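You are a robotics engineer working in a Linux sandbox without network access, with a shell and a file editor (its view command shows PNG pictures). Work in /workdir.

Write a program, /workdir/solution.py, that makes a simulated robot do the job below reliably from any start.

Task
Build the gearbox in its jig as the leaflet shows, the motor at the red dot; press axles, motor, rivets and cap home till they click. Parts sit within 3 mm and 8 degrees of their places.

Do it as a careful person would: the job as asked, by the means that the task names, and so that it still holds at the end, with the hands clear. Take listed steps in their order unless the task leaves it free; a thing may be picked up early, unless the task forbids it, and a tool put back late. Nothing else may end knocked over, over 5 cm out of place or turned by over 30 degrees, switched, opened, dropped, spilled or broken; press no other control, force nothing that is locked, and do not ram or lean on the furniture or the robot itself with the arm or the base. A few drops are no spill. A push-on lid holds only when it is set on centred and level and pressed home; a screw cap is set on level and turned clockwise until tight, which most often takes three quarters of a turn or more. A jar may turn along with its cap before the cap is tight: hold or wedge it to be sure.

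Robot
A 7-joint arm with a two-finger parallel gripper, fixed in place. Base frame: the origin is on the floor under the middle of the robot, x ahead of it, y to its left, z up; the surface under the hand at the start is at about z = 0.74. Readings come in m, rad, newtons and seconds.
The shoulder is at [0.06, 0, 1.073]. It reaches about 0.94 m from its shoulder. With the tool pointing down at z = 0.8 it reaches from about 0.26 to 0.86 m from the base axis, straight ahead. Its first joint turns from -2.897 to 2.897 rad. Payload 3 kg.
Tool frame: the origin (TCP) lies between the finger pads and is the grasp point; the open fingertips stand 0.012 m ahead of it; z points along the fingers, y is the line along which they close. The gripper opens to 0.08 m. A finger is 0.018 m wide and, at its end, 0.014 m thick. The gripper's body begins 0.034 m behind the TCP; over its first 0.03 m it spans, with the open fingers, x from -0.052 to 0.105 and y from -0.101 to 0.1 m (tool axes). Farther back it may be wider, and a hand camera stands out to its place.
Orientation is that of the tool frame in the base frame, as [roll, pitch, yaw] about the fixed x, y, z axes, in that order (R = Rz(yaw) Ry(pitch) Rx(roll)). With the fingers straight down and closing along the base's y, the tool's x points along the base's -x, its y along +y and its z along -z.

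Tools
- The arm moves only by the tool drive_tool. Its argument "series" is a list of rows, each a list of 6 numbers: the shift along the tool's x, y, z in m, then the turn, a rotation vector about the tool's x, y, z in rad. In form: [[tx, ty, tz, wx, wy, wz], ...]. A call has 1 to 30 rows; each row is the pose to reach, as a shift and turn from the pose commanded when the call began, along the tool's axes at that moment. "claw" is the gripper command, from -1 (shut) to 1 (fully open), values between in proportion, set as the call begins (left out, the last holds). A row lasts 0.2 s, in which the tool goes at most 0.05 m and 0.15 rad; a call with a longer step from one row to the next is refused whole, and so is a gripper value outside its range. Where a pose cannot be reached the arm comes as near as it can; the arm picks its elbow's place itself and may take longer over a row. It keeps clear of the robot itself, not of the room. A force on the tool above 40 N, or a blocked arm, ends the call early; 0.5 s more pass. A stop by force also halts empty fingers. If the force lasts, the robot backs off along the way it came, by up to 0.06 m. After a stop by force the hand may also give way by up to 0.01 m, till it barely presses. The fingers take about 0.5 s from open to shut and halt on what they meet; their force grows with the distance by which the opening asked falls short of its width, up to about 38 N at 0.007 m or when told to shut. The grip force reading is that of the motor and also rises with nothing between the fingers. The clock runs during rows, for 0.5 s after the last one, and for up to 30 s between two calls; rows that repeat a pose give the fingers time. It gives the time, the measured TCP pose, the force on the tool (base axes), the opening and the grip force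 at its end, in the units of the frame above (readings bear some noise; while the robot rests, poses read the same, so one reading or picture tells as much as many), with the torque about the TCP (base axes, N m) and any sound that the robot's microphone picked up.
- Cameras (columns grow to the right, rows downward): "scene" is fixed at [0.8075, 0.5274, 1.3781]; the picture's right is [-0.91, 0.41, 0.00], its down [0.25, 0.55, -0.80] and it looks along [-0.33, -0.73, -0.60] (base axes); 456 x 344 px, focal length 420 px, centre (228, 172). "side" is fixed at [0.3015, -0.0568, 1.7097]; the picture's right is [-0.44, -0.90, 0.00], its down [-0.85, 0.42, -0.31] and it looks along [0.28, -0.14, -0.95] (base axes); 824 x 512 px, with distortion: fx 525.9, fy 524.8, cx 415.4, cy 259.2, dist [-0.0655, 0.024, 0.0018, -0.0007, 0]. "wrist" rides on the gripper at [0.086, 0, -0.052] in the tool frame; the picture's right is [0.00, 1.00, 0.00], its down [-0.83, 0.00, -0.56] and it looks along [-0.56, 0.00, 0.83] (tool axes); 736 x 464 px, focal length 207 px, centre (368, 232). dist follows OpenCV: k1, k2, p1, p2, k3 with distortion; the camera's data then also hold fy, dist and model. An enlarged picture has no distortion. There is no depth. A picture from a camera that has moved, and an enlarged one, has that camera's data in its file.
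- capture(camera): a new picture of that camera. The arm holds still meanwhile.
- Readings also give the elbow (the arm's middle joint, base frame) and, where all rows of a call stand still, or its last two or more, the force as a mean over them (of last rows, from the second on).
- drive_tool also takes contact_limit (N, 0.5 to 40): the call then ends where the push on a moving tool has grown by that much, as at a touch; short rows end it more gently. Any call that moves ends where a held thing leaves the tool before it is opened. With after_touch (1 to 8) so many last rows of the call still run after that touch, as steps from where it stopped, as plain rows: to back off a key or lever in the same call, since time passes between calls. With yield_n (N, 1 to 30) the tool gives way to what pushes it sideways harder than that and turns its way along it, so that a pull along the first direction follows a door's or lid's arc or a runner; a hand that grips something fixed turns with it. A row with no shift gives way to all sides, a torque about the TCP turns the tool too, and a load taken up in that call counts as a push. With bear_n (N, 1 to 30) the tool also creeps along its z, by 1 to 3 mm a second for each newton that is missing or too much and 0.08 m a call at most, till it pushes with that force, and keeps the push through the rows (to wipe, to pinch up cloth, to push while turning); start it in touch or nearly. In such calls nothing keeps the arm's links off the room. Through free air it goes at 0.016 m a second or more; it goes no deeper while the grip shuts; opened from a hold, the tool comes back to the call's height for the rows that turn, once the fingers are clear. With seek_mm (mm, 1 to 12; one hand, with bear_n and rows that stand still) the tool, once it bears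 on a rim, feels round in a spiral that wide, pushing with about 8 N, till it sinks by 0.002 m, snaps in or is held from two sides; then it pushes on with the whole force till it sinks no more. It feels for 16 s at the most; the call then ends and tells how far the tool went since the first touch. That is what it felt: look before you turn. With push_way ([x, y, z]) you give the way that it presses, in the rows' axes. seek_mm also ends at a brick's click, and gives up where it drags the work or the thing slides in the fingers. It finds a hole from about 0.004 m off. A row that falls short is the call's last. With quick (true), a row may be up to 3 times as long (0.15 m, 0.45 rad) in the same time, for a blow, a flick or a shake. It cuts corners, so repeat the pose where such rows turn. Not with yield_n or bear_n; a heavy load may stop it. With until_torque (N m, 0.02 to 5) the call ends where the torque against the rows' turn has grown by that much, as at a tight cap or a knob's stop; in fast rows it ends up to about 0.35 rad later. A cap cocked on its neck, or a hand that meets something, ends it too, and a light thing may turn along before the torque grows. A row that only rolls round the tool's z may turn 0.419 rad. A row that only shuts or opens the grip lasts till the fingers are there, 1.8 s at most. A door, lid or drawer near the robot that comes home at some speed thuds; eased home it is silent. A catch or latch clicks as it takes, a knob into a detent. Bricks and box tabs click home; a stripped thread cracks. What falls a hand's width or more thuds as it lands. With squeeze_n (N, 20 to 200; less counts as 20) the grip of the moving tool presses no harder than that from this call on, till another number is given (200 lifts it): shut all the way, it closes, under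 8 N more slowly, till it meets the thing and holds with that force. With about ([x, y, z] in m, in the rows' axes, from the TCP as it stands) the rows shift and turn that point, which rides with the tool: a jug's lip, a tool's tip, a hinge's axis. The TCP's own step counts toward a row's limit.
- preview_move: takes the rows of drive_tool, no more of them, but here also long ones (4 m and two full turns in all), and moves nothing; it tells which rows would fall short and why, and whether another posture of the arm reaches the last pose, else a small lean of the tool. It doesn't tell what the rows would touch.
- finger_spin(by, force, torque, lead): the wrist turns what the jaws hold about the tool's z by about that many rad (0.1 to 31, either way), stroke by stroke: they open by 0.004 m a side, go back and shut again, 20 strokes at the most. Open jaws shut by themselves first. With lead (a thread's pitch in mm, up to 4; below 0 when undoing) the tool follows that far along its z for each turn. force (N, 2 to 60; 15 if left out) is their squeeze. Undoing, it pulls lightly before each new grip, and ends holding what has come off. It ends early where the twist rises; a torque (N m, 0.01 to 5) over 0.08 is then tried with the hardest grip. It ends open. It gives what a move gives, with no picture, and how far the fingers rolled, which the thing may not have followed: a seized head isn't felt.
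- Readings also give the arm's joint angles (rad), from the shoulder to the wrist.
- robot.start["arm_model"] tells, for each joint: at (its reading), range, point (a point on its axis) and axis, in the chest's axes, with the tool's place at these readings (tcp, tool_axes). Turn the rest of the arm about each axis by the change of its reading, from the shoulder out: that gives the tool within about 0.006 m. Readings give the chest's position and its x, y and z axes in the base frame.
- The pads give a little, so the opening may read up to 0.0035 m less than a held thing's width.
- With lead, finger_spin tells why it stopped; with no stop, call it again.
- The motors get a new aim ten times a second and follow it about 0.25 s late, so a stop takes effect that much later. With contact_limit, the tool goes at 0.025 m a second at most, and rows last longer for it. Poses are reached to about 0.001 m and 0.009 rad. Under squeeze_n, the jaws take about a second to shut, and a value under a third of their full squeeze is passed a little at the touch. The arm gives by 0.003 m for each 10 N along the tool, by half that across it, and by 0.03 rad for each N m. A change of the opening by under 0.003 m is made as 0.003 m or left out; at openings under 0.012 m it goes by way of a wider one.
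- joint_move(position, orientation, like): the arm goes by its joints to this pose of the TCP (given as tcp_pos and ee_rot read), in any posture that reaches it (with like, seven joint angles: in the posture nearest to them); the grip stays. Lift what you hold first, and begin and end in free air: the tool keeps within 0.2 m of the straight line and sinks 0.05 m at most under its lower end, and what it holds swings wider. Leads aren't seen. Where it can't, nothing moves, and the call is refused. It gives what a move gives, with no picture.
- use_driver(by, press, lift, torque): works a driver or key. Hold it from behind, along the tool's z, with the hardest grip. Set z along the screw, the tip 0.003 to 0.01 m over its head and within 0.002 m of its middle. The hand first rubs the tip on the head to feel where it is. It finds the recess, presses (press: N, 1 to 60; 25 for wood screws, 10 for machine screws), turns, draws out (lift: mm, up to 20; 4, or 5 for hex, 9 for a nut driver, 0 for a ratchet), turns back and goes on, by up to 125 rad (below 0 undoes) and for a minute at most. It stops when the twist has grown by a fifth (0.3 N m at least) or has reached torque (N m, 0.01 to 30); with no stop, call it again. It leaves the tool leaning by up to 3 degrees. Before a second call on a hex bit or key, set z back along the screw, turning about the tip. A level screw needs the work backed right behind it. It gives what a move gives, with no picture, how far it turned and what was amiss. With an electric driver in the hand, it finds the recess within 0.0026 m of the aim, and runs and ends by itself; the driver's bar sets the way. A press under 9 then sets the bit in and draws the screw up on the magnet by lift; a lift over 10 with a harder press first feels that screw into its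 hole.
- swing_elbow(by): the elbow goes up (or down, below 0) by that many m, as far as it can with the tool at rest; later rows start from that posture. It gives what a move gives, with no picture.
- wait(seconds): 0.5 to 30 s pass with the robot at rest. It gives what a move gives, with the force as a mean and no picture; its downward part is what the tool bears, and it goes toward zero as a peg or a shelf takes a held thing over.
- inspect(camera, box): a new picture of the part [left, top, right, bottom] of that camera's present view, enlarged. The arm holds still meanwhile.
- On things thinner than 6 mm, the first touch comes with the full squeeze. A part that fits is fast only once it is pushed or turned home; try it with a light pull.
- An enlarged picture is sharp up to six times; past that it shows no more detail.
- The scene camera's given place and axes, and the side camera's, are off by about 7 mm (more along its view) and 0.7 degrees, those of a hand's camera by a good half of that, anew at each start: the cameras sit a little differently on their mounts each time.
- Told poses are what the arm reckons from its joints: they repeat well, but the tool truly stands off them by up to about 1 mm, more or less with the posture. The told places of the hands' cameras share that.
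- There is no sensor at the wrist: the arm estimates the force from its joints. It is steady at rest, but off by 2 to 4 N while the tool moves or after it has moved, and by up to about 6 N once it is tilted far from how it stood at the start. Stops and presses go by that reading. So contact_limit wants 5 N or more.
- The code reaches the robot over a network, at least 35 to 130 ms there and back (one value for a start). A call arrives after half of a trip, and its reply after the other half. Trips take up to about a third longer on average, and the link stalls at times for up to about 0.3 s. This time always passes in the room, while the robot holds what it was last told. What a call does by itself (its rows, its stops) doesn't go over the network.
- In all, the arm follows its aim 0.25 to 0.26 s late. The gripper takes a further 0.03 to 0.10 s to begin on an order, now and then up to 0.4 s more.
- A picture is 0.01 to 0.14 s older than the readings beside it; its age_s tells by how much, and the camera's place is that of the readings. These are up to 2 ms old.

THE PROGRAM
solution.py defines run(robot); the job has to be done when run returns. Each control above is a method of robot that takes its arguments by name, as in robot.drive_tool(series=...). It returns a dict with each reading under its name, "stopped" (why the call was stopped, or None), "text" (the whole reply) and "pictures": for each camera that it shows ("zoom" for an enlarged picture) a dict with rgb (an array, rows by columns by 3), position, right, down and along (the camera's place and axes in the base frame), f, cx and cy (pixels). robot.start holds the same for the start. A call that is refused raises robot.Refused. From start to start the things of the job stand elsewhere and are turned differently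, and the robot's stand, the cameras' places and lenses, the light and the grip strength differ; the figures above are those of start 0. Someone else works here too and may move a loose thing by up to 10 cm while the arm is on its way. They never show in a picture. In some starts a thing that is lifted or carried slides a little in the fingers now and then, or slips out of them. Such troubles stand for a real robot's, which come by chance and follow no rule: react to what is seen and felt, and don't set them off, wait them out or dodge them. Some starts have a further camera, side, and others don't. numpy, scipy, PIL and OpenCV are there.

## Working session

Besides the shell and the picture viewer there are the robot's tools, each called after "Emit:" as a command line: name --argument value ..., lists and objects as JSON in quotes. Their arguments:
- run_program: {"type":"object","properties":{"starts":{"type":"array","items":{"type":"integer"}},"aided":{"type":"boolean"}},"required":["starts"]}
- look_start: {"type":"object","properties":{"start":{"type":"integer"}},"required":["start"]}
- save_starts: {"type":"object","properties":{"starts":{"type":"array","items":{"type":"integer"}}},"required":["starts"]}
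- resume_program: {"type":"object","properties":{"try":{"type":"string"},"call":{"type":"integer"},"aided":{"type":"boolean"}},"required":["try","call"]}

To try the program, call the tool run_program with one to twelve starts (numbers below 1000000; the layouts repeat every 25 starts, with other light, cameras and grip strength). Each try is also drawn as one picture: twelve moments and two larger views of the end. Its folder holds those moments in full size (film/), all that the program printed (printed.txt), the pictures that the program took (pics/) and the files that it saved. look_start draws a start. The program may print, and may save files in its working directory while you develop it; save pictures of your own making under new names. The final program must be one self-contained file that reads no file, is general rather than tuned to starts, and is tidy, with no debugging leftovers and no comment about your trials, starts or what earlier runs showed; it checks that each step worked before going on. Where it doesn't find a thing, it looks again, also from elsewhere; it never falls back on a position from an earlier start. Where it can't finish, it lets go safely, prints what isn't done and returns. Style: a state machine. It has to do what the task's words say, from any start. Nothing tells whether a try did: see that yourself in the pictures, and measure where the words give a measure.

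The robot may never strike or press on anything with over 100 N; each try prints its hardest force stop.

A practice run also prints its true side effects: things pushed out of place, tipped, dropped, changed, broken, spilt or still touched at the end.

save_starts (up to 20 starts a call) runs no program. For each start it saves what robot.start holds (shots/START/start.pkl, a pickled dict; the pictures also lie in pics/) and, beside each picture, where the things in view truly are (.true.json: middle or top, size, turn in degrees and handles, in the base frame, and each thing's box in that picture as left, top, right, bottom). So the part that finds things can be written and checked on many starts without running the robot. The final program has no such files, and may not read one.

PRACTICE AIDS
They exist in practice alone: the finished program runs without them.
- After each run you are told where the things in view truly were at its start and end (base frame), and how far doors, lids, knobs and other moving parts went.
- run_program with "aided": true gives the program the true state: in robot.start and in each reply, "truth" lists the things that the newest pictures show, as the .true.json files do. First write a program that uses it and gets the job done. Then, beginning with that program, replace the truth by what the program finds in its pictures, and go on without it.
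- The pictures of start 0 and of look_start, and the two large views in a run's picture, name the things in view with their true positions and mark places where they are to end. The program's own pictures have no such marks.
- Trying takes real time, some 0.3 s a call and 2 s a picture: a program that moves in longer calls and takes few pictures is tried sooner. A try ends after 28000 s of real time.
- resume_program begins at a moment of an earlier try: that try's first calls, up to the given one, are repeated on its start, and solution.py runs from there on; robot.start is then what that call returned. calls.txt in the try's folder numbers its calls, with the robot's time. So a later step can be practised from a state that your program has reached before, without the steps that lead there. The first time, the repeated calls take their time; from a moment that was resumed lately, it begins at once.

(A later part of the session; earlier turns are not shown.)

```bash
cd /workdir; for s in 9 10; do echo == $s; python dev/an.py 021_start$s | cut -c1-900; done; cat dev/an.py; cat dev/harness.py 2>/dev/null | head -120; ls dev
```

```text
== 9
== 021_start9 
26 case: L26(.73 t0) seat0.2,4/4 CARRY36>SEARCH SEARCH42 SEARCH72 L94(.70 t17) seat2.9,17/0 pick98>LOCATE[met=0.76 row 17: the for gap=60.1] L103(.68 t17) seat3.2,17/4 
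125 axle: L125(.61 t0) seat0.0,0/0 P18 * L150(.66 t0) seat0.0,0/0 P17 * L175(.61 t0) seat0.0,0/0 P18 * L200(.59 t0) seat0.0,0/0 P16 * 
225 white gear: L225(.82 t0) seat2.4,0/0 L244(.81 t0) seat2.4,0/0 L263(.81 t0) seat2.4,0/0 
282 output gear: L282(.79 t0) seat0.8,0/0 
301 motor: L301(.76 t104) lying5.5,8/7 L315(.75 t91) holder6.3,48/43 L332(.61 t0) seat0.8,0/0 C(0.1 1.0 0.3) home0.9,0/0 P18 * 
367 red sleeve: L367(.91 t0) seat1.0,0/0 A378(h.95 d1.1 r0 g.71) 
386 yellow sleeve: L386(.85 t0) noplan L390(.84 t0) seat6.9,52/52 SEARCH410 
428 blue sleeve: L428(.93 t0) seat1.0,0/0 A439(h.40 d1.9 r0 g.71) 
447 plate: L447(.84 t0) seat0.2,0/0 
466 rivet: L466(.75 t88) aside9.5,4/4 L480(.78 t87) lying5.4,4/1 L494(.73 t88) holder7.5,48/40 A505(h.60 d2.0 r1 g.63) x x x L535(.36 t0)>SEARCH SEARCH539 L557(.66 t180) aside12.2,0/0 L571(.80 t180) aside15.2,0/0 L585(.74 t180) aside18.2,0/0 L599(.81 t180) aside21.2,0/0 L613(.76 t180) aside24.2,0/0 L627(.81 t180) aside27.2,0/0 L641(.77 t180) aside30.2,0/0 L655(.82 t180) aside33.2,0/0 L669(.75 t180) aside36.2,0/0 L683(.81 t180) aside39.2,0/0 L697(.78 t180) aside42.2,0/0 L711(.80 t180) aside45.2,0/0 L725(.78 t180) aside48.2,0/0 L739(.80 t180) aside51.2,0/0 L753(.77 t180) aside54.2,0/0 L767(.80 t180) aside57.2,0/0 L781(.77 t180) aside60.2,0/0 L795(.79 t180) aside63.2,0/0 CARRY805>SEARCH SEARCH811 L829(.43 t90)>CHOOSE L833(.80 t180) aside66.2,0/0 L847( t180)>FINISH
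== 10
== 021_start10 
26 case: L26(.76 t0) aside10.2,16/16 pick30>LOCATE[met=0.76 gap=16.8] L33(.73 t0) aside10.2,16/16 pick38>LOCATE[met=0.61 gap=16.8] L41(.74 t0) aside10.2,16/16 pick46>LOCATE[met=0.62 gap=16.8] L49(.76 t0) aside10.2,16/16 pick54>LOCATE[met=0.61 gap=16.8] L57( t0)>SEARCH SEARCH57 L79(.74 t0) aside10.2,16/16 pick83>LOCATE[met=0.62 gap=16.8] L86(.75 t0) aside10.2,16/16 pick91>LOCATE[met=0.62 gap=16.8] L94(.76 t0) aside10.2,16/16 L110(.77 t0) seat0.2,0/0 
135 axle: L135(.60 t0) seat0.0,0/0 P12 * L160(.63 t0) seat0.0,0/0 x x P14 * L200(.61 t0) seat0.0,0/0 x P13 * L233(.59 t0) seat0.0,0/0 x x P14 * 
272 white gear: L272(.76 t0) seat2.5,0/0 x A293(h.89 d0.1 r4 g.82) POP296 
301 axle: L301(.51 t4) home0.0,0/0 P14 * 
318 white gear: L318(.77 t0) seat2.5,0/0 L337(.77 t0) seat2.8,4/4 A348(h.87 d0.1 r4 g.73) 
359 output gear: L359(.80 t0) seat0.8,0/0 
378 motor: L378(.72 t90) lying5.4,0/0 L392(.74 t90) holder6.1,48/42 A404(h.73 d1.1 r1 g.76) L410(.58 t0) seat0.7,0/0 C(0.0 0.7 1. ) home0.9,0/0 P14 * 
445 red sleeve: L445(.91 t0) seat0.9,0/0 
464 yellow sleeve: L464(.90 t0) seat0.9,0/0 
483 blue sleeve: L483(.93 t0) seat1.0,0/0 
502 plate: L502(.88 t0) seat0.2,0/0 
521 rivet: L521(.77 t92) lying5.8,4/6 L536(.74 t90) lying8.4,0/0 L550(.73 t89) holder7.8,50/39 pick554>LOCATE[met=0.83 gap=16.5] L556(.65 t87) holder7.4,48/39 pick560>LOCATE[met=0.80 gap=16.5] L562(.73 t88) holder7.7,52/36 pick566>LOCATE[met=0.80 gap=16.5] L568(.72 t91) holder8.1,52/39 A579(h.71 d1.2 r1 g.76) L589(.71 t4) seat0.5,0/0 P13 * L611(.78 t88) aside12.2,38/38 pick615>LOCATE[met=0.74 gap=21.7] L617(.78 t88) aside12.2,38/38 pick621>LOCATE[met=0.73 gap=21.7] L623(.79 t88) aside12.2,38/38 pick627>LOCATE[met=0.73 gap=21.7] L629(.66 t95) aside12.2,38/38 pick633>LOCATE[met=0.68 gap=21.7] L635( t95)>SEARCH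 SEARCH635 L653(.79 t88) aside12.2,38/38 pick657>LOCATE[met=0.72 gap=21.7] L659(.76 t88) aside12.2,38/38 pick663>LOCATE[met=0.73 gap=21.7] L665(.76 t88) aside12.2,38/38 pick669>LOCATE[met=0.73 gap=21.7] L671(.77 t88) aside12.2,38/38 pick675>LOCATE[met=0.73 gap=21.7] L677( t88)>SEARCH 
975 roller: L975(.86 t0) seat0.0,0/0 
994 cap: L994(.90 t0) seat0.3,4/4 P10 *
"an.py run...: one line per pick, with what was unusual"
import sys,glob,re
def rows(d):
    R=[]
    for l in open(d+'/trace.txt'):
        m=re.match(r'\[(\d+)\] (\w+)->(\w+) (.*)',l)
        if m: R.append([int(m[1]),m[2],m[3],m[4],[]])
        elif R: R[-1][4].append(l.strip())
    return R
def num(s): return re.sub(r'\s+',' ',re.sub(r'(\.\d)\d+',r'\1',s)).replace('[ ','[').replace(' ]',']')
def summary(d,lo=0,hi=1e9):
    out=[]; last=None
    for n,a,b,s,sub in rows(d):
        if not lo<=n<=hi: continue
        name=s.split(' b=')[0]; t=' '.join(sub); seat=re.search(r'seat\[(.*?)\]',s); tilt=re.search(r' t(\d+) ',s)
        if a in('LOCATE',) and (name!=last): out.append(f'\n{n} {name}:'); last=name
        if a=='LOCATE':
            sc=re.findall(r'score=([-\d.]+)',t) or re.findall(r'fit \w+ met=([\d.]+)',t)[-1:] or ['-']
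            out.append(f'L{n}({sc[0][1:]} t{tilt[1]})'+('' if b=='PLAN' else '>'+b))
        elif a=='PLAN':
            m=re.search(r'goal=(\w+) cost=([\d.]+).*tilt (\S+)',s); out.append(f'{m[1]}{m[2]},{m[3].replace("->","/")}' if m and b=='PICK' else 'noplan')
        elif a=='PICK':
            if b not in('CARRY','INSERT'): out.append(f"pick{n}>{b}[{' '.join(re.findall(r'met=[\d.]+|stop\w*|row.{12}',t))} {re.search(r'gap=\S+',s)[0]}]")
        elif a=='ALIGN':
            m=re.search(r'hand (\S+) (.*?) d=\[(.*?)\] r=\[(.*?)\]',t); dd=max(abs(float(x)) for x in m[3].split()); rr=max(abs(float(x)) for x in m[4].split()); rg=re.search(r'register met=(\S+)',t)[1]
            if dd>1 or rr>2.5 or float(m[1])<.5 or float(rg)<.45: out.append(f'A{n}(h{m[1][1:]} d{dd:.1f} r{rr:.0f} g{rg[1:]})')
        elif a=='INSERT' and b in('ALIGN','WITHDRAW'): out.append('x')
        elif a=='PRESS':
            F=re.findall(r'F=\[.*?([-\d.]+)\s*\]',t); out.append('P'+(F and str(int(max(map(float,F)))) or ''))
        elif a=='CHECK' and b!='CHOOSE': out.append(f'C({num(seat[1]) if seat else ""})' +('' if b=='PLAN' else '>'+b))
        elif a=='SEARCH': out.append(f'SEARCH{n}')
        elif b=='SEARCH' and a not in('CHOOSE',): out.append(f'{a}{n}>SEARCH')
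        for w in re.findall(r'\b(snap|pop|thud|crack\w*|Traceback|blocked|left the|leaves)\b',t): out.append({'snap':'*'}.get(w,w.upper()+str(n)))
    return ' '.join(out)
if __name__=='__main__':
    args=[a for a in sys.argv[1:] if not a.isdigit() or a.startswith('0')]; lim=[int(a) for a in sys.argv[1:] if a not in args]
    for a in args:
        for d in sorted(glob.glob(f'/workdir/runs/{a}' if '_' in a else f'/workdir/runs/{a}_*')): print('==',d.split('/')[-1],summary(d,*lim))


# ---- development harness (not part of the final program)
import pickle, time, os, sys, traceback, io
np.set_printoptions(precision=2, suppress=True, linewidth=170)
_G = globals()
def _named():
    d = {}
    for k, v in list(_G.items()):
        if isinstance(v, (Kind, Shape, Step)) or isinstance(v, type) and v.__module__ == __name__: d[k] = v
        if k in ('SLEEVES', 'STEPS'):
            for i, x in enumerate(v): d[f'{k}{i}'] = x
    return d
def snap_dump(job, path):
    import copy
    ids = {id(v): k for k, v in _named().items()}; ids[id(job.robot)] = 'robot'
    for views in (job.first_views, job.views):
        if views:
            if not hasattr(views[0], 'file'):
                views[0].file = os.path.basename(path)[:4] + '.views'; vs = [copy.copy(v) for v in views]
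                for v in vs: [v.__dict__.pop(k, 0) for k in ('light', 'labels')]; v.weight = np.float32(1); v.hand = []; v.rgb = cv2.imencode('.png', v.rgb)[1]
                pickle.dump([v.__dict__ for v in vs], open('snaps/' + views[0].file, 'wb')); views[0].file = os.path.abspath('snaps/' + views[0].file)
            ids[id(views)] = views[0].file
    class P(pickle.Pickler):
        def persistent_id(self, o): return ids.get(id(o))
    lens = job.eyes.lens; rgb = lens.rgb; lens.rgb = None; rd = job.arm.reading; job.arm.reading = {k: v for k, v in rd.items() if k != 'pictures'}
    with open(path, 'wb') as f: P(f).dump(job)
    lens.rgb = rgb; job.arm.reading = rd
def snap_load(path, robot):
    d = _named(); d['robot'] = robot
    class U(pickle.Unpickler):
        def persistent_load(self, k):
            if k not in d:
                d[k] = [View.__new__(View) for _ in range(9)]; f = os.path.dirname(path) + '/' + os.path.basename(k)
                f = f if os.path.exists(f) else max(__import__('glob').glob(os.path.dirname(path) + '/../../*' + os.path.dirname(path)[:-6].split('_')[-1] + '/snaps/' + os.path.basename(k)))
                for v, s in zip(d[k], pickle.load(open(f, 'rb'))): v.__dict__.update(s); v.rgb = cv2.imdecode(v.rgb, 1)
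                d[k][0].__dict__.pop('file', 0)
            return d[k]
    job = U(open(path, 'rb')).load()
    for o, k, v in ((job, 'first_views', []), (job, 'views', []), (job, 'mislaid', set()), (job.bench, 'spares', {}), (job.bench, 'failed', [])):
        if o and not hasattr(o, k): setattr(o, k, v)
    return job
class Recorder:
    def __init__(s, robot, n=0): s._r, s.start, s.Refused, s.n, s.log, s.t = robot, robot.start, robot.Refused, n, {}, 0
    def __getattr__(s, name):
        def call(**kw):
            r = getattr(s._r, name)(**kw); s.n += 1; s.t = r.get('time', s.t)
            keep = dict(r)
            if r.get('pictures'): keep['pictures'] = {c: {k: v for k, v in p.items() if k != 'rgb'} for c, p in r['pictures'].items()}
            s.log[s.n] = (name, kw, keep)
            if name == 'joint_move': LOG(f"    #{s.n} joint_move {r.get('stopped')} q={np.array(r['joint angles'])}")
            if name == 'drive_tool' and (r.get('stopped') or r.get('heard') or 'bear_n' in kw or r['force'][2] > 6):
                LOG(f"    #{s.n} {[f'{k}={v}' for k, v in kw.items() if k not in ('series', 'push_way')]} {str(r.get('stopped') or '')[:40][11:]} {r.get('heard') or ''} p={np.array(r['tcp_pos'])*1000} F={np.round(r['force'])} {r.get('the tool went since the first touch') or ''}")
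            return r
        return call
_LOG = []
def LOG(*a): _LOG.append(' '.join(map(str, a)))
def describe(job):
    p = job.part
    if not p or not job.bench: return ''
    s = f"{p.kind.name} b={apply(inv(job.bench.board.pose), p.middle) / MM} t{tilt_of(p.pose) / DEG:.0f}"
    if p.kind is job.step.kind:
        o = job.offset_from_seat()
        if o[0] < 10: s += f" seat{np.array(o)}"
    return s
_fit_pose, _identify = fit_pose, identify
_quiet = [0]
def fit_pose(views, kind, T, *a, **k):
    R, met = _fit_pose(views, kind, T, *a, **k)
    if not _quiet[0]: LOG(f"    fit {kind.name} met={met:.2f} d={(at(R, z=kind.height/2) - at(T, z=kind.height/2)) / MM} r={rotvec(R @ inv(T)) / DEG}")
    return R, met
def identify(kind, centre, *a, **k):
    _quiet[0] += 1; s, T = _identify(kind, centre, *a, **k); _quiet[0] -= 1
    if k.get('close', True): LOG(f"    identify {kind.name} score={s:.2f} d={(at(T, z=kind.height/2) - centre) / MM} tilt={tilt_of(T) / DEG:.0f}")
    return s, T
_fih = Job.find_in_hand
def find_in_hand(self, view):
    b = self.held; n = len(_LOG); _fih(self, view); mets = [l.split('met=')[1][:4] for l in _LOG[n:]]; del _LOG[n:]; z = self.part.kind.height / 2
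    LOG(f"    hand {' '.join(mets)} d={(at(self.held, z=z) - at(b, z=z)) / MM} r={rotvec(self.held @ inv(b)) / DEG}")
Job.find_in_hand = find_in_hand
_register = Bench.register
def register(self, views, fixture):
    C, met = _register(self, views, fixture); c = fixture.pose[:3, 3]
    LOG(f"    register met={met:.2f} d={(apply(C, c) - c) / MM} r={heading(C) / DEG:.2f}"); return C, met
Bench.register = register
def traced(job, state, robot, save=True):
    if save: snap_dump(job, f'snaps/{robot.n:04d}_{state.name}.pkl')
    t = time.process_time(); n = robot.n; at_ = len(_LOG)
    nxt = job.enter(state)
    extra = ''
    if state is State.PLAN and job.move:
        m = job.move; put = m.spot @ inv(m.part) @ m.tool; c = inv(m.tool) @ m.part
        extra = f" goal={m.goal.name} cost={m.cost:.1f} w={m.width:.1f} rough={m.rough} tilt {angle_between(m.tool[:3, 2], -EZ) / DEG:.0f}->{angle_between(put[:3, 2], -EZ) / DEG:.0f} lift={(m.spot[2, 3] - m.goal.seat[2, 3]) / MM:.1f} mid={at(c, z=job.part.kind.height / 2) / MM}"
    if state is State.PICK: extra = f" gap={job.arm.gap / MM:.1f}"
    if state in (State.SURVEY, State.SEARCH) and job.bench:
        extra = ' ' + '; '.join(f"{p.kind.name}{np.round(apply(inv(job.bench.board.pose), p.middle) / MM).astype(int)}{f'{p.score:.2f}'[1:] if p.score < 1 else ''}" for p in job.bench.loose) + f" fix={job.eyes.fix[:3, 3] / MM}{rotvec(job.eyes.fix) / DEG}"
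    _LOG.insert(at_, f"[{n}] {state.name}->{nxt.name} {describe(job)}{extra} q3={job.arm.reading['joint angles'][2]:.2f} cpu={time.process_time() - t:.1f} t={robot.t:.0f}")
    return nxt
RESUME = None
STOP_AFTER = 99
def run(robot):
    os.makedirs('snaps', exist_ok=True); t0 = time.process_time(); counts = Counter()
    if RESUME:
        robot = Recorder(robot, int(os.path.basename(RESUME)[:4])); job = snap_load(RESUME, robot); state = State[os.path.basename(RESUME)[5:-4]]
    else:
        pickle.dump(robot.start, open('start.pkl', 'wb')); robot = Recorder(robot); job = Job(robot); state = State.SURVEY
    try:
        while state is not State.DONE:
            counts[state.name] += 1
            state = traced(job, state, robot)
            open('trace.txt', 'w').write('\n'.join(_LOG) + '\n')
            if job.bench and len(job.bench.built) >= STOP_AFTER and state is State.CHOOSE: state = State.FINISH
    except Exception:
        LOG(traceback.format_exc()); print(traceback.format_exc()[-500:])
    open('trace.txt', 'w').write('\n'.join(_LOG) + '\n'); pickle.dump(robot.log, open('log.pkl', 'wb'))
    print('built', len(job.bench.built) if job.bench else 0, 'cpu', round(time.process_time() - t0), {k: counts[k] for k in ('SEARCH', 'LOCATE', 'PICK', 'PRESS')})
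__pycache__
an.py
cl.py
dims.py
dl.py
e1.py
e2.py
ed.py
exp.py
fix0.pkl
fix100.pkl
fv.py
harness.py
mt.py
off.py
pv.py
rp.py
sol.py
t10.py
t11.py
t12.py
t13.py
t14.py
t15.py
t16.py
t2.py
t20.py
t21.py
t22.py
t23.py
t24.py
t25.py
t26.py
t27.py
t28.py
t29.py
t3.py
t30.py
t31.py
t32.py
t33.py
t34.py
t35.py
t36.py
t4.py
t5.py
t6.py
t7.py
t8.py
t9.py
t_ik.py
t_motor.py
tr.sh
truth.py
v1.py
x1.py
x2.py
```

```bash
cd /workdir; cat src/d_view.py src/g_eyes.py
```

```text
# ---------------------------------------------------------------- pictures and model fitting

# The usual ln(red / green), ln(blue / green) and brightness of each colour, then how widely each varies.
COLOURS = (
    ("mat", -0.83, -0.10, 65, 0.22, 0.13, 0.55),
    ("mat", -0.42, -0.10, 75, 0.13, 0.08, 0.40),
    ("beige", 0.11, -0.26, 130, 0.07, 0.08, 0.42),
    ("beige", 0.15, -0.32, 55, 0.08, 0.09, 0.35),
    ("pale", 0.02, -0.08, 160, 0.07, 0.07, 0.40),
    ("dark", 0.0, -0.03, 38, 0.15, 0.11, 0.42),
    ("sky", -0.27, 0.11, 144, 0.08, 0.07, 0.35),
    ("orange", 0.73, -1.15, 170, 0.17, 0.35, 0.50),
    ("red", 1.15, -0.10, 150, 0.35, 0.17, 0.50),
    ("yellow", 0.18, -1.35, 165, 0.09, 0.35, 0.45),
    ("brass", 0.25, -0.75, 140, 0.08, 0.20, 0.50),
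    ("blue", -0.55, 0.59, 130, 0.20, 0.18, 0.50),
    ("green", -0.88, -0.68, 95, 0.25, 0.16, 0.45))
BOARD_RGB = (160, 144, 113)


def chroma(rgb):
    """Logarithms of red and of blue over green, and the brightness."""
    logs = np.log(rgb.astype(np.float32) + 4)
    return logs[..., 0] - logs[..., 1], logs[..., 2] - logs[..., 1], rgb.max(-1)


def fill_hull(image, pixels, value=1):
    outline = cv2.convexHull(np.round(np.clip(pixels, -1e4, 1e4) * 16).astype(np.int32))
    cv2.fillConvexPoly(image, outline, value, shift=4)


def disc(radius):
    return cv2.getStructuringElement(cv2.MORPH_ELLIPSE, (2 * round(radius) + 1,) * 2)


class View:
    """One picture with the camera that took it."""

    def __init__(self, picture):
        self.rgb = picture["rgb"]
        self.size = self.rgb.shape[1::-1]
        self.f = picture["f"]
        self.centre = np.array([picture["cx"], picture["cy"]]) - 0.5
        axes = np.column_stack([picture["right"], picture["down"], picture["along"]])
        self.told = pose(picture["position"], Rotation.from_matrix(axes).as_matrix())
        self.pose = self.told
        self.hand = []
        self.gains = np.ones(3, np.float32)
        self.weight = np.float32(1)     # how much each pixel counts in the search for parts

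    @cached_property
    def light(self):
        return cv2.GaussianBlur((self.rgb.astype(np.float32) / 255) ** 2.2, (0, 0), 0.7)

    @cached_property
    def labels(self):
        red, blue, bright = chroma(cv2.GaussianBlur(self.rgb.astype(np.float32), (0, 0), 0.9) * self.gains)
        level = np.log(bright + 1)
        return np.argmin([((red - r) / dr) ** 2 + ((blue - b) / db) ** 2 + ((level - math.log(v)) / dv) ** 2
                          + 2 * math.log(dr * db * dv) for _, r, b, v, dr, db, dv in COLOURS], 0).astype(np.uint8)

    def mask(self, *colours):
        return np.array([row[0] in colours for row in COLOURS], np.float32)[self.labels]

    def covered(self, blocks, grow=1):
        """Which pixels some convex blocks cover."""
        image = np.zeros(self.size[::-1], np.uint8)
        for block in blocks:
            if ((block - self.eye) @ self.pose[:3, 2]).min() > 5 * MM:
                fill_hull(image, self.project(block))
        return cv2.dilate(image, disc(grow)) > 0

    @property
    def eye(self):
        return self.pose[:3, 3]

    def pixels(self, in_camera):
        return self.f * in_camera[..., :2] / np.maximum(in_camera[..., 2:], 1e-4) + self.centre

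    def project(self, points):
        return self.pixels(apply(inv(self.pose), points))

    def rays(self, pixels):
        flat = (np.asarray(pixels, float) - self.centre) / self.f
        return np.concatenate([flat, np.ones_like(flat[..., :1])], -1) @ self.pose[:3, :3].T

    def on_level(self, pixels, z):
        rays = self.rays(pixels)
        return self.eye + rays * ((z - self.eye[2]) / np.minimum(rays[..., 2:], -1e-3))

    def holds(self, pixels, margin=2):
        return ((pixels > margin) & (pixels < np.array(self.size) - 1 - margin)).all(-1)

    def unchanged(self, earlier, z):
        """Which pixels look as they did in an earlier view from the same place."""
        pixels = np.dstack(np.meshgrid(*map(np.arange, self.size)))
        then = sample(earlier.light, earlier.project(self.on_level(pixels, z)))
        then *= np.median(self.light[::4, ::4] / (then[::4, ::4] + 1e-4), axis=(0, 1))
        least, most = cv2.erode(then, disc(2)) / 1.25 - 0.004, cv2.dilate(then, disc(2)) * 1.25 + 0.004
        return cv2.erode(np.uint8(((self.light > least) & (self.light < most)).all(-1)), disc(1)) > 0


def sample(image, pixels):
    pixels = np.ascontiguousarray(pixels, np.float32)
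    return cv2.remap(image, pixels[..., 0], pixels[..., 1], cv2.INTER_LINEAR, borderMode=cv2.BORDER_REPLICATE)


def seen_edges(view, shape, T, others=(), camera=None, hand=True):
    """The edge points of a shape at T that a view shows, with their pixels and their normals there."""
    camera = view.pose if camera is None else camera
    eye = apply(inv(T), camera[:3, 3])
    points, tangents = shape.edges(eye)
    to_camera = inv(camera) @ T
    pixels = view.pixels(apply(to_camera, points))
    keep = view.holds(pixels, 4) & ~shape.hides(points, eye)
    for other, place in itertools.chain(view.hand if hand else (), others):
        relative = inv(place) @ T
        keep[keep] = ~other.hides(apply(relative, points[keep]), apply(relative, eye), 0.2 * MM)
    points, pixels = points[keep], pixels[keep]
    along = view.pixels(apply(to_camera, points + 1e-4 * tangents[keep])) - pixels
    length = np.linalg.norm(along, axis=1)
    keep = length > 0.25 * 1e-4 * view.f / np.linalg.norm(eye - points, axis=1)
    return points[keep], pixels[keep], (along / length[:, None])[keep][:, ::-1] * (1, -1)


def edge_peaks(view, pixels, normals, reach, count=4):
    """The strongest edges along each normal: their offsets in pixels, and their strengths from 0 to 1."""
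    step = max(0.5, reach / 24)
    offsets = np.arange(-math.ceil(reach / step) - 2, math.ceil(reach / step) + 3) * step
    line = pixels[:, None] + offsets[None, :, None] * normals[:, None]
    across = (normals[:, ::-1] * (1, -1))[:, None]
    colour = sum(sample(view.light, line + side * across) for side in (-2, -1, 0, 1, 2)) / 5
    colour = cv2.GaussianBlur(colour, (5, 1), 0.9)
    change = np.linalg.norm(colour[:, 2:] - colour[:, :-2], axis=2) / min(step, 1.0)
    level = colour[:, 1:-1].mean(2) + 1e-4
    relative = change / (2.2 * (level + 0.08 * level ** 0.55))
    left, middle, right = change[:, :-2], change[:, 1:-1], change[:, 2:]
    height = np.where((middle >= left) & (middle > right), relative[:, 1:-1], 0)
    best = np.argsort(-height, axis=1)[:, :count]
    left, middle, right, height = (np.take_along_axis(a, best, 1) for a in (left, middle, right, height))
    shift = 0.5 * (left - right) / np.minimum(left - 2 * middle + right, -1e-6)
    floor = 0.035 + 1.5 * np.percentile(relative, 25)
    strength = height ** 3 / (height ** 3 + floor ** 3) * (0.7 + 0.3 * height / (height.max(1, keepdims=True) + 1e-6))
    return offsets[best + 2] + np.clip(shift, -1, 1) * step, strength


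def fit_edges(scene, start, spread, widths):
    """Fits parameters so that model edges meet picture edges.

    scene(x) lists (view, shape, pose, others, camera pose); start and spread are the prior; widths are
    the search widths in mm, round by round. Returns the parameters and the share of edges that were met.
    """
    x = np.array(start, float)
    spread = np.asarray(spread, float)
    met = 0.0
    for width in widths:
        items = scene(x)
        probes = [scene(x + 1e-5 * e) for e in np.eye(len(x))]
        groups = []
        for k, (view, shape, T, others, camera) in enumerate(items):
            points, pixels, normals = seen_edges(view, shape, T, others, camera)
            if len(points) < 4:
                continue
            scale = view.f * MM / np.median(apply(inv(camera) @ T, points)[:, 2])
            sigma = max(width * scale, 1.0)
            slopes = [((view.pixels(apply(inv(p[k][4]) @ p[k][2], points)) - pixels) * normals).sum(1) / 1e-5
                      for p in probes]
            groups.append((np.column_stack(slopes), *edge_peaks(view, pixels, normals, 2.5 * sigma),
                           np.full(len(points), sigma)))
        if not groups:
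            return x, 0.0
        J, peaks, strength, sigma = (np.concatenate(g) for g in zip(*groups))
        step = np.zeros(len(x))
        for _ in range(4):
            miss = peaks - (J @ step)[:, None]
            likely = strength * np.exp(-0.5 * (miss / sigma[:, None]) ** 2)
            weights = likely / (likely.sum(1, keepdims=True) + 0.25)
            total = weights.sum(1) / sigma ** 2
            A = J.T @ (J * total[:, None]) + np.diag(spread ** -2.0)
            b = J.T @ ((weights * peaks).sum(1) / sigma ** 2) + (start - x) / spread ** 2
            step = np.linalg.solve(A, b)
        x = x + step
        met = float(likely.max(1).mean())
    return x, met


def fit_pose(views, kind, T, spread, widths, others=(), axes=np.eye(3)):
    """Fits a thing's pose; spread is the prior in mm and degrees, along and about the axes.

    How large a thing looks tells its distance only to a hundredth, so a lone camera may move along its view.
    A gear's teeth are fitted too, but how they stand is no part of its pose.
    """
    centre = at(T, z=kind.height / 2)
    spread = np.r_[np.array(spread[:3]) * MM, np.array(spread[3:]) * DEG,
                   0.01 if len(views) == 1 else 1e-6, 5 * DEG if kind.toothed else 1e-6]

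    def placed(x):
        return pose(centre + axes @ x[:3], rot(axes @ x[3:6])) @ moved(T, -centre)

    def scene(x):
        return [(v, kind.toothed or kind.shape, placed(x) @ flat_pose(0, 0, 0, x[7]), others,
                 moved(v.pose, x[6] * (centre - v.eye))) for v in views]

    x, met = max((fit_edges(scene, np.r_[np.zeros(7), phase * DEG], spread, widths)
                  for phase in np.arange(0, max(kind.pitch, 1), 3.34)), key=second)
    return placed(x), met


# ---------------------------------------------------------------- the hand's camera

def finger_poses(tool, gap):
    return [tool @ pose((0, side * gap / 2, 0), np.column_stack([side * EY, EZ, side * EX])) for side in SIDES]


def finger_edges(gap):
    """The edges of the fingertips that show best, in the tool's frame."""
    shape = Shape(0.5)
    for side, ends in itertools.product(SIDES, (
            ((8, 1.5, 10.3), (8, 12.5, 10.3)), ((8.75, 9.35, -5), (8.75, 9.35, 8)), ((8.75, 14.2, -5), (8.75, 14.15, 7)),
            ((8.75, 2, -5.5), (8.75, 8, -5.5)), ((-8.75, 1.5, -5.5), (-8.75, 7.5, -5.5)), ((7, 8.1, -5.5), (-7, 8.1, -5.5)))):
        shape.line(*((x, side * (y + gap / 2 / MM), z) for x, y, z in ends))
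    return shape


class Eyes:
    """Takes pictures with the wrist camera and knows how that camera truly sits on the hand."""

    def __init__(self, robot, arm):
        self.robot, self.arm = robot, arm
        self.lens = View(robot.start["pictures"]["wrist"])
        self.mount = inv(arm.pose) @ self.lens.told
        self.fix = np.eye(4)
        self.gains = np.ones(3, np.float32)
        self.adopt(self.lens)

    def camera(self, tool):
        return tool @ self.mount @ self.fix

    def adopt(self, view):
        view.tool = view.told @ inv(self.mount)
        view.gap = self.arm.gap
        view.hand = [(FINGER, T) for T in finger_poses(view.tool, view.gap)] + [(PALM, view.tool)]
        return self.correct(view)

    def correct(self, view):
        view.pose = view.told @ self.fix
        view.gains = self.gains
        return view

    def look(self, points, margin=0.0):
        """An enlarged picture that shows the points with a margin (m) round them."""
        local = apply(inv(self.camera(self.arm.pose)), np.atleast_2d(points))
        pixels, size = self.lens.pixels(local) + 0.5, np.array(self.lens.size)
        span = np.ptp(pixels, axis=0) + 2 * margin * self.lens.f / np.median(local[:, 2])
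        span = size * np.clip((span / size).max(), 1 / 6, 1)
        corner = np.clip((pixels.min(0) + pixels.max(0) - span) / 2, 0, size - span)
        reply = self.robot.inspect(camera="wrist", box=[*map(float, corner), *map(float, corner + span)])
        return self.adopt(View(reply["pictures"]["zoom"]))

    def look_down(self):
        """The part of the picture that is free of the hand."""
        width, height = self.lens.size
        box = np.array([0.206 * width, 0.037 * height, 0.794 * width, 0.625 * height])
        return self.adopt(View(self.robot.inspect(camera="wrist", box=box.tolist())["pictures"]["zoom"]))

    def look_at_fingers(self):
        view = self.look(np.vstack([apply(T, FINGER.blocks[0]) for T in finger_poses(self.arm.pose, self.arm.gap)]), 0.012)
        view.hand = []
        return view

    def fit_place(self, views):
        """Finds the camera's place on the hand from the fingers in a narrow and a wide opening."""
        shapes = [finger_edges(view.gap) for view in views]

        def scene(x, count=len(views)):
            return [(v, s, v.tool, (), v.told @ pose(x, self.fix[:3, :3])) for v, s in zip(views[:count], shapes)]

        best = (self.fix[:3, 3], 0.0)
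        for shift in sorted(itertools.product(range(-12, 13, 3), range(-12, 13, 3), (0, -8, 8)), key=np.linalg.norm):
            fit = fit_edges(lambda x: scene(x, 1), self.fix[:3, 3] + np.array(shift) * MM, [5 * MM] * 3, (2, 1.2, 0.7, 0.4))
            best = max(best, fit, key=second)
            if best[1] > 0.8:
                break
        self.fix[:3, 3], met = fit_edges(scene, best[0], [5 * MM] * 3, (1.5, 1, 0.6, 0.4, 0.25, 0.15))
        return met

    def fit_turn(self, views, things, widths):
        """Finds the camera's turn on the hand from things that lie flat, and corrects their poses."""
        def poses(x):
            return [nudged(thing.pose, np.r_[step[:3], 0, 0, step[3]]) for thing, step in zip(things, x[3:].reshape(-1, 4))]

        def scene(x):
            fix = nudged(self.fix, np.r_[0, 0, 0, x[:3]])
            return [(v, thing.kind.shape, T, (), v.told @ fix) for thing, T in zip(things, poses(x)) for v in views]

        spread = np.r_[[0.5 * DEG] * 3, [8 * MM, 8 * MM, 4 * MM, 3 * DEG] * len(things)]
        x, met = fit_edges(scene, np.zeros(len(spread)), spread, widths)
        self.fix = nudged(self.fix, np.r_[0, 0, 0, x[:3]])
        for thing, T in zip(things, poses(x)):
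            thing.pose = T
        for view in views:
            self.correct(view)
        return met

    def balance(self, views, board):
        """Sets the colour gains from the board's known colour."""
        points = grid(board.pose, (-140, 140), (-40, 30), 4, 6)
        seen = np.vstack([sample(v.rgb, v.project(points))[v.holds(v.project(points))] for v in views])
        self.gains[:] = BOARD_RGB / np.median(seen, axis=0)
```

```bash
cd /workdir; cat dev/tr.sh; dev/tr.sh 021_start7 435 460 | cut -c1-260; echo; dev/tr.sh 021_start10 26 56 | cut -c1-260
```

```text
#!/bin/bash
# tr.sh run [from [to]] : trace between two call numbers
d=$(ls -d /workdir/runs/*$1 | tail -1)
awk -v a=${2:-0} -v b=${3:-99999} '/^\[/{n=substr($1,2)+0} n>=a&&n<=b' $d/trace.txt | grep -v "CHOOSE->LOCATE" | awk '/SEARCH->|SURVEY->/{s=1;print;next} /^\[/{s=0} !s' | sed 's/  */ /g; s/\[ /[/g; s/ \]/]/g; s/ cpu=[0-9.]*//; s/ q3=[-0-9.]*//' | cut -c1-${W:-200}
[435] LOCATE->PLAN red sleeve b=[-293.98 -100.76 33.15] t0 t=853
 #438 joint_move None q=[-0.28 0.15 0.01 2.19 -0. 0.81 0.]
 register met=0.79 d=[0.69 -0.61 0.06] r=0.04
 identify red sleeve score=0.88 d=[-0.12 -10.78 -4.77] tilt=0
[442] PLAN->PICK red sleeve b=[-293.98 -100.76 33.15] t0 goal=seat cost=1.1 w=9.6 rough=False tilt 4->4 lift=4.0 mid=[-1.08 0. 11.55] t=853
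[442] PICK->LOCATE red sleeve b=[-293.98 -100.76 33.15] t0 gap=16.5 t=859
 fit red sleeve met=0.91 d=[-2.23 1.34 0.04] r=[-0. -0.1 0.]
[444] LOCATE->PLAN red sleeve b=[-294.08 -100.74 33.1] t0 t=865
 register met=0.78 d=[0.61 -0.61 -0.3] r=0.01
 identify red sleeve score=0.89 d=[0.02 0.1 -0.04] tilt=0
[448] PLAN->PICK red sleeve b=[-294.08 -100.74 33.1] t0 goal=seat cost=1.0 w=9.6 rough=False tilt 0->0 lift=4.0 mid=[-1.5 0. 9.5] t=865
[448] PICK->LOCATE red sleeve b=[-294.08 -100.74 33.1] t0 gap=16.5 t=872
 fit red sleeve met=0.95 d=[-2.06 1.82 0.07] r=[0.03 -0.09 0.]
[450] LOCATE->PLAN red sleeve b=[-294.05 -100.79 33.18] t0 t=878
 register met=0.80 d=[0.62 -0.43 -0.17] r=0.04
 identify red sleeve score=0.89 d=[-0.05 -0.03 0.07] tilt=0
[454] PLAN->PICK red sleeve b=[-294.05 -100.79 33.18] t0 goal=seat cost=1.3 w=9.6 rough=False tilt 0->0 lift=4.0 mid=[-1.5 0. 9.5] t=878
[454] PICK->LOCATE red sleeve b=[-294.05 -100.79 33.18] t0 gap=16.5 t=884
 fit red sleeve met=0.92 d=[-2.02 1.76 0.06] r=[0.05 -0.1 -0.]
[456] LOCATE->PLAN red sleeve b=[-294.05 -100.77 33.15] t0 t=890
 register met=0.79 d=[0.78 -0.47 -0.2] r=0.03
 identify red sleeve score=0.89 d=[0.02 0. -0.03] tilt=0
[460] PLAN->PICK red sleeve b=[-294.05 -100.77 33.15] t0 goal=seat cost=1.1 w=9.6 rough=False tilt 4->4 lift=4.0 mid=[-1.08 0. 11.55] t=890
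[460] PICK->CARRY red sleeve b=[-294.05 -100.77 33.15] t0 gap=8.5 t=903
 fit red sleeve met=0.91 d=[-2.04 1.32 0.03] r=[0.03 -0.05 0.]

[26] LOCATE->PLAN case b=[210.16 62.6 17.13] t0 t=63
 fit case met=0.88 d=[-1.04 1.31 -0.42] r=[-0.08 -0.19 0.07]
 fit case met=0.76 d=[-0.05 -0.03 0.04] r=[0.44 0.2 0.1]
[30] PLAN->PICK case b=[210.16 62.6 17.13] t0 goal=aside cost=10.2 w=11.0 rough=True tilt 16->16 lift=1.6 mid=[-24.37 55.89 30.77] t=63
[30] PICK->LOCATE case b=[210.16 62.6 17.13] t0 gap=16.8 t=79
 fit case met=0.76 d=[1.05 -3.09 0.09] r=[-0.15 0.03 -0.13]
[33] LOCATE->PLAN case b=[210.14 62.54 17.05] t0 t=92
 fit case met=0.87 d=[0.02 -0.01 -0.21] r=[-0.47 -0.44 0.01]
 fit case met=0.73 d=[-0.07 -0.02 0.13] r=[0.48 0.36 0.03]
[38] PLAN->PICK case b=[210.14 62.54 17.05] t0 goal=aside cost=10.2 w=11.0 rough=True tilt 16->16 lift=1.7 mid=[-24.36 55.9 30.68] t=92
[38] PICK->LOCATE case b=[210.14 62.54 17.05] t0 gap=16.8 t=109
 fit case met=0.61 d=[1.47 -2.71 0.14] r=[0.36 0.18 0.28]
[41] LOCATE->PLAN case b=[210.19 62.54 17.16] t0 t=122
 fit case met=0.87 d=[0.05 -0.02 0.06] r=[-0.42 -0.22 -0.11]
 fit case met=0.74 d=[-0.02 -0.02 0.05] r=[0.4 0.28 0.06]
[46] PLAN->PICK case b=[210.19 62.54 17.16] t0 goal=aside cost=10.2 w=11.0 rough=True tilt 16->16 lift=1.6 mid=[-24.39 55.87 30.75] t=122
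[46] PICK->LOCATE case b=[210.19 62.54 17.16] t0 gap=16.8 t=138
 fit case met=0.62 d=[1.82 -2.75 0.17] r=[0.42 0.12 0.38]
[49] LOCATE->PLAN case b=[210.42 62.51 16.94] t0 t=151
 fit case met=0.87 d=[0.11 -0.13 -0.29] r=[-0.37 -0.19 -0.05]
 fit case met=0.76 d=[0.03 -0.05 0.07] r=[0.42 0.21 0.08]
[54] PLAN->PICK case b=[210.42 62.51 16.94] t0 goal=aside cost=10.2 w=11.0 rough=True tilt 16->16 lift=1.7 mid=[-24.37 55.89 30.73] t=151
[54] PICK->LOCATE case b=[210.42 62.51 16.94] t0 gap=16.8 t=167
 fit case met=0.61 d=[1.95 -2.8 0.18] r=[0.28 0.09 0.28]
```

```bash
cd /workdir; cat dev/rp.py; cat dev/truth.py; cat dev/fv.py; for s in 1 3 4 6 7 8 9 10; do grep -o "fix=.*" runs/021_start$s/trace.txt | head -1; done; dev/tr.sh 021_start7 460 475 | cut -c1-260
```

```text
"offline replay: job,state,robot = at_call('015_start0', n) loads the last snapshot at or before call n"
from mt import *
import sol,glob,os,time,truth
from sol import _LOG,snap_load,traced
class Replay:
    class Refused(Exception): pass
    def __init__(s,d,n):
        s.d,s.n,s.t=d,n,0; s.log=pickle.load(open(d+'/log.pkl','rb'))
        ks=[k for k in sorted(s.log) if s.log[k][0]=='inspect']; fs=sorted(glob.glob(d+'/pics/*_zoom.png'),key=lambda f:int(os.path.basename(f).split('_')[0])); s.files=dict(zip(ks[::-1],fs[::-1])) if len(fs)>len(ks) else dict(zip(ks,fs))
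        if os.path.exists(d+'/start.pkl'): s.start=pickle.load(open(d+'/start.pkl','rb'))
    def reply(s,n):
        name,kw,r=s.log[n]; r=dict(r)
        if r.get('pictures'): r['pictures']={c:{**p,'rgb':cv2.imread(s.files[n])[:,:,::-1].copy()} for c,p in r['pictures'].items()}
        return name,r
    def __getattr__(s,name):
        def call(**kw):
            while True:
                s.n+=1; nm,r=s.reply(s.n)
                if nm==name: s.t=r.get('time',s.t); return r
                if name=='drive_tool':
                    s.n-=1; return s.reply(max(k for k in s.log if k<=s.n and s.log[k][0]==name))[1]
        return call
def folder(run): return sorted(glob.glob(f'/workdir/runs/*{run}'))[-1]
def at_call(run,n,state=None):
    d=folder(run); fs=[f for f in sorted(glob.glob(d+'/snaps/*.pkl'),key=os.path.getmtime) if int(os.path.basename(f)[:4])<=n and (not state or state in f)]
    f=fs[-1]; robot=Replay(d,int(os.path.basename(f)[:4])); job=snap_load(f,robot)
    return job,State[os.path.basename(f)[5:-4]],robot
def view_at(job,robot,n):
    "the picture of call n with the job's calibration"
    job.arm.reading=robot.reply(max(k for k in robot.log if k<=n and robot.log[k][0]=='drive_tool'))[1]
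    v=job.eyes.adopt(View(robot.reply(n)[1]['pictures']['zoom']))
    return job.bench.clutter.mark(v) if job.bench else v
def pics_after(robot,n,count): return [k for k in sorted(robot.log) if k>n and robot.log[k][0]=='inspect'][:count]
def show_log():
    print('\n'.join(_LOG)); _LOG.clear()
import json,numpy as np
def things(s):
    seen={}
    for c in ['side','scene','wrist']:
        try: d=json.load(open(f'/workdir/shots/{s%25}/pics/000_{c}.true.json'))
        except: continue
        for t in d['things']: seen[(t['name'],tuple(t['centre']))]=t
    return list(seen.values())
def board(s):
    g=[t for t in things(s) if t['name']=='white gear']; a=np.radians(g[0]['yaw']); c=np.mean([t['centre'][:2] for t in g],0)
    R=np.array([[np.cos(a),-np.sin(a)],[np.sin(a),np.cos(a)]]); return c-R@[-.075,.055],a,R
"fv.py run call[:STATE]...: replays that state offline and draws every fit"
from rp import *
ims=[]; rec=[]; base=sol.fit_pose
def hook(views,kind,T,spread,widths,others=(),**k):
    R,met=base(views,kind,T,spread,widths,others,**k)
    if not sol._quiet[0]: rec.append((views,kind,R,met,others))
    return R,met
sol.fit_pose=hook; ib=sol.identify
def hook2(kind,centre,views,others,*a,**k):
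    s,T=ib(kind,centre,views,others,*a,**k); rec.append((views,kind,T,s,[o.solid for o in others])); return s,T
sol.identify=hook2
def draw(v,kind,T,met,others,label):
    g=min(3.5,200/np.percentile(v.rgb,96)); im=np.uint8(np.clip(v.rgb[:,:,::-1]*g,0,255)).copy()
    p,px,n=seen_edges(v,kind.shape,T,others)
    for u in px: cv2.circle(im,(int(round(u[0]*16)),int(round(u[1]*16))),12,(255,0,255),-1,cv2.LINE_AA,4)
    cv2.putText(im,f'{label} {kind.name} {met:.2f}',(5,25),0,0.8,(0,255,255),2); return im
if __name__=='__main__':
    for a in sys.argv[2:]:
        n,_,s=a.partition(':'); rec=[]; job,st,robot=at_call(sys.argv[1],int(n),s or None)
        try: traced(job,st,robot,False)
        except Exception as e: print('stopped',repr(e))
        show_log()
        for views,kind,T,met,others in rec:
            for v in views: ims.append(draw(v,kind,T,met,others,a))
    tile(ims,3 if len(ims)>4 or len(ims)==3 else 2,w=int(os.environ.get('PW',620)))
fix=[ 2.21 -3.5   1.58][-0.02 -0.1   0.25] q3=0.24 cpu=20.8 t=28
fix=[ 4.48 -4.41  0.02][-0.31 -0.1   0.07] q3=-0.22 cpu=18.9 t=27
fix=[ 3.66 -3.25  0.63][ 0.22  0.09 -0.5 ] q3=-0.15 cpu=21.9 t=27
fix=[-4.03 -1.84 -0.14][-0.32  0.15 -0.44] q3=0.06 cpu=21.7 t=26
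fix=[-0.58  2.46 -4.05][ 0.08  0.66 -0.45] q3=0.43 cpu=21.8 t=28
fix=[ 1.84 -3.56  3.79][ 0.46  0.18 -0.12] q3=0.97 cpu=21.0 t=29
fix=[-0.58 -2.33 -2.79][-0.13  0.17  0.24] q3=0.12 cpu=20.3 t=30
fix=[-0.98  6.7  -0.32][-0.1  -0.12 -0.28] q3=0.18 cpu=19.7 t=28
[460] PLAN->PICK red sleeve b=[-294.05 -100.77 33.15] t0 goal=seat cost=1.1 w=9.6 rough=False tilt 4->4 lift=4.0 mid=[-1.08 0. 11.55] t=890
[460] PICK->CARRY red sleeve b=[-294.05 -100.77 33.15] t0 gap=8.5 t=903
 fit red sleeve met=0.91 d=[-2.04 1.32 0.03] r=[0.03 -0.05 0.]
[466] CARRY->ALIGN red sleeve b=[-294.05 -100.77 33.15] t0 t=906
[467] ALIGN->INSERT red sleeve b=[-305.03 -100.3 62.69] t0 seat[0.16 29.2 0.08] t=908
 register met=0.78 d=[1.76 -1.32 -0.28] r=0.06
 hand 0.94 0.97 0.93 0.56 0.57 0.42 0.95 0.95 d=[0.42 -0.08 0.12] r=[0.61 0.43 0.04]
[470] INSERT->RELEASE red sleeve b=[-305.03 -100.3 62.69] t0 seat[0.16 29.2 0.08] t=912
[471] RELEASE->CHECK red sleeve b=[-305.15 -100. 37.92] t0 seat[0.19 4.44 0.24] t=915
[473] CHECK->CHOOSE red sleeve b=[-305.15 -100.19 33.48] t0 seat[0. 0. 0.] t=915
 register met=0.76 d=[1.66 -1.44 -0.22] r=-0.00
 fit red sleeve met=0.94 d=[0.23 -0.06 0.1] r=[0.08 0.19 -0.]
 fit red sleeve met=0.94 d=[0.21 -0.11 -2.33] r=[0.12 0.18 -0.]
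 fit red sleeve met=0.58 d=[0.23 -0.1 -2.34] r=[-1.85 0.71 0.01]
[475] LOCATE->PLAN yellow sleeve b=[203.55 -27.01 6.12] t0 t=926
 identify yellow sleeve score=0.88 d=[-0.72 -1.49 -0.43] tilt=0
```

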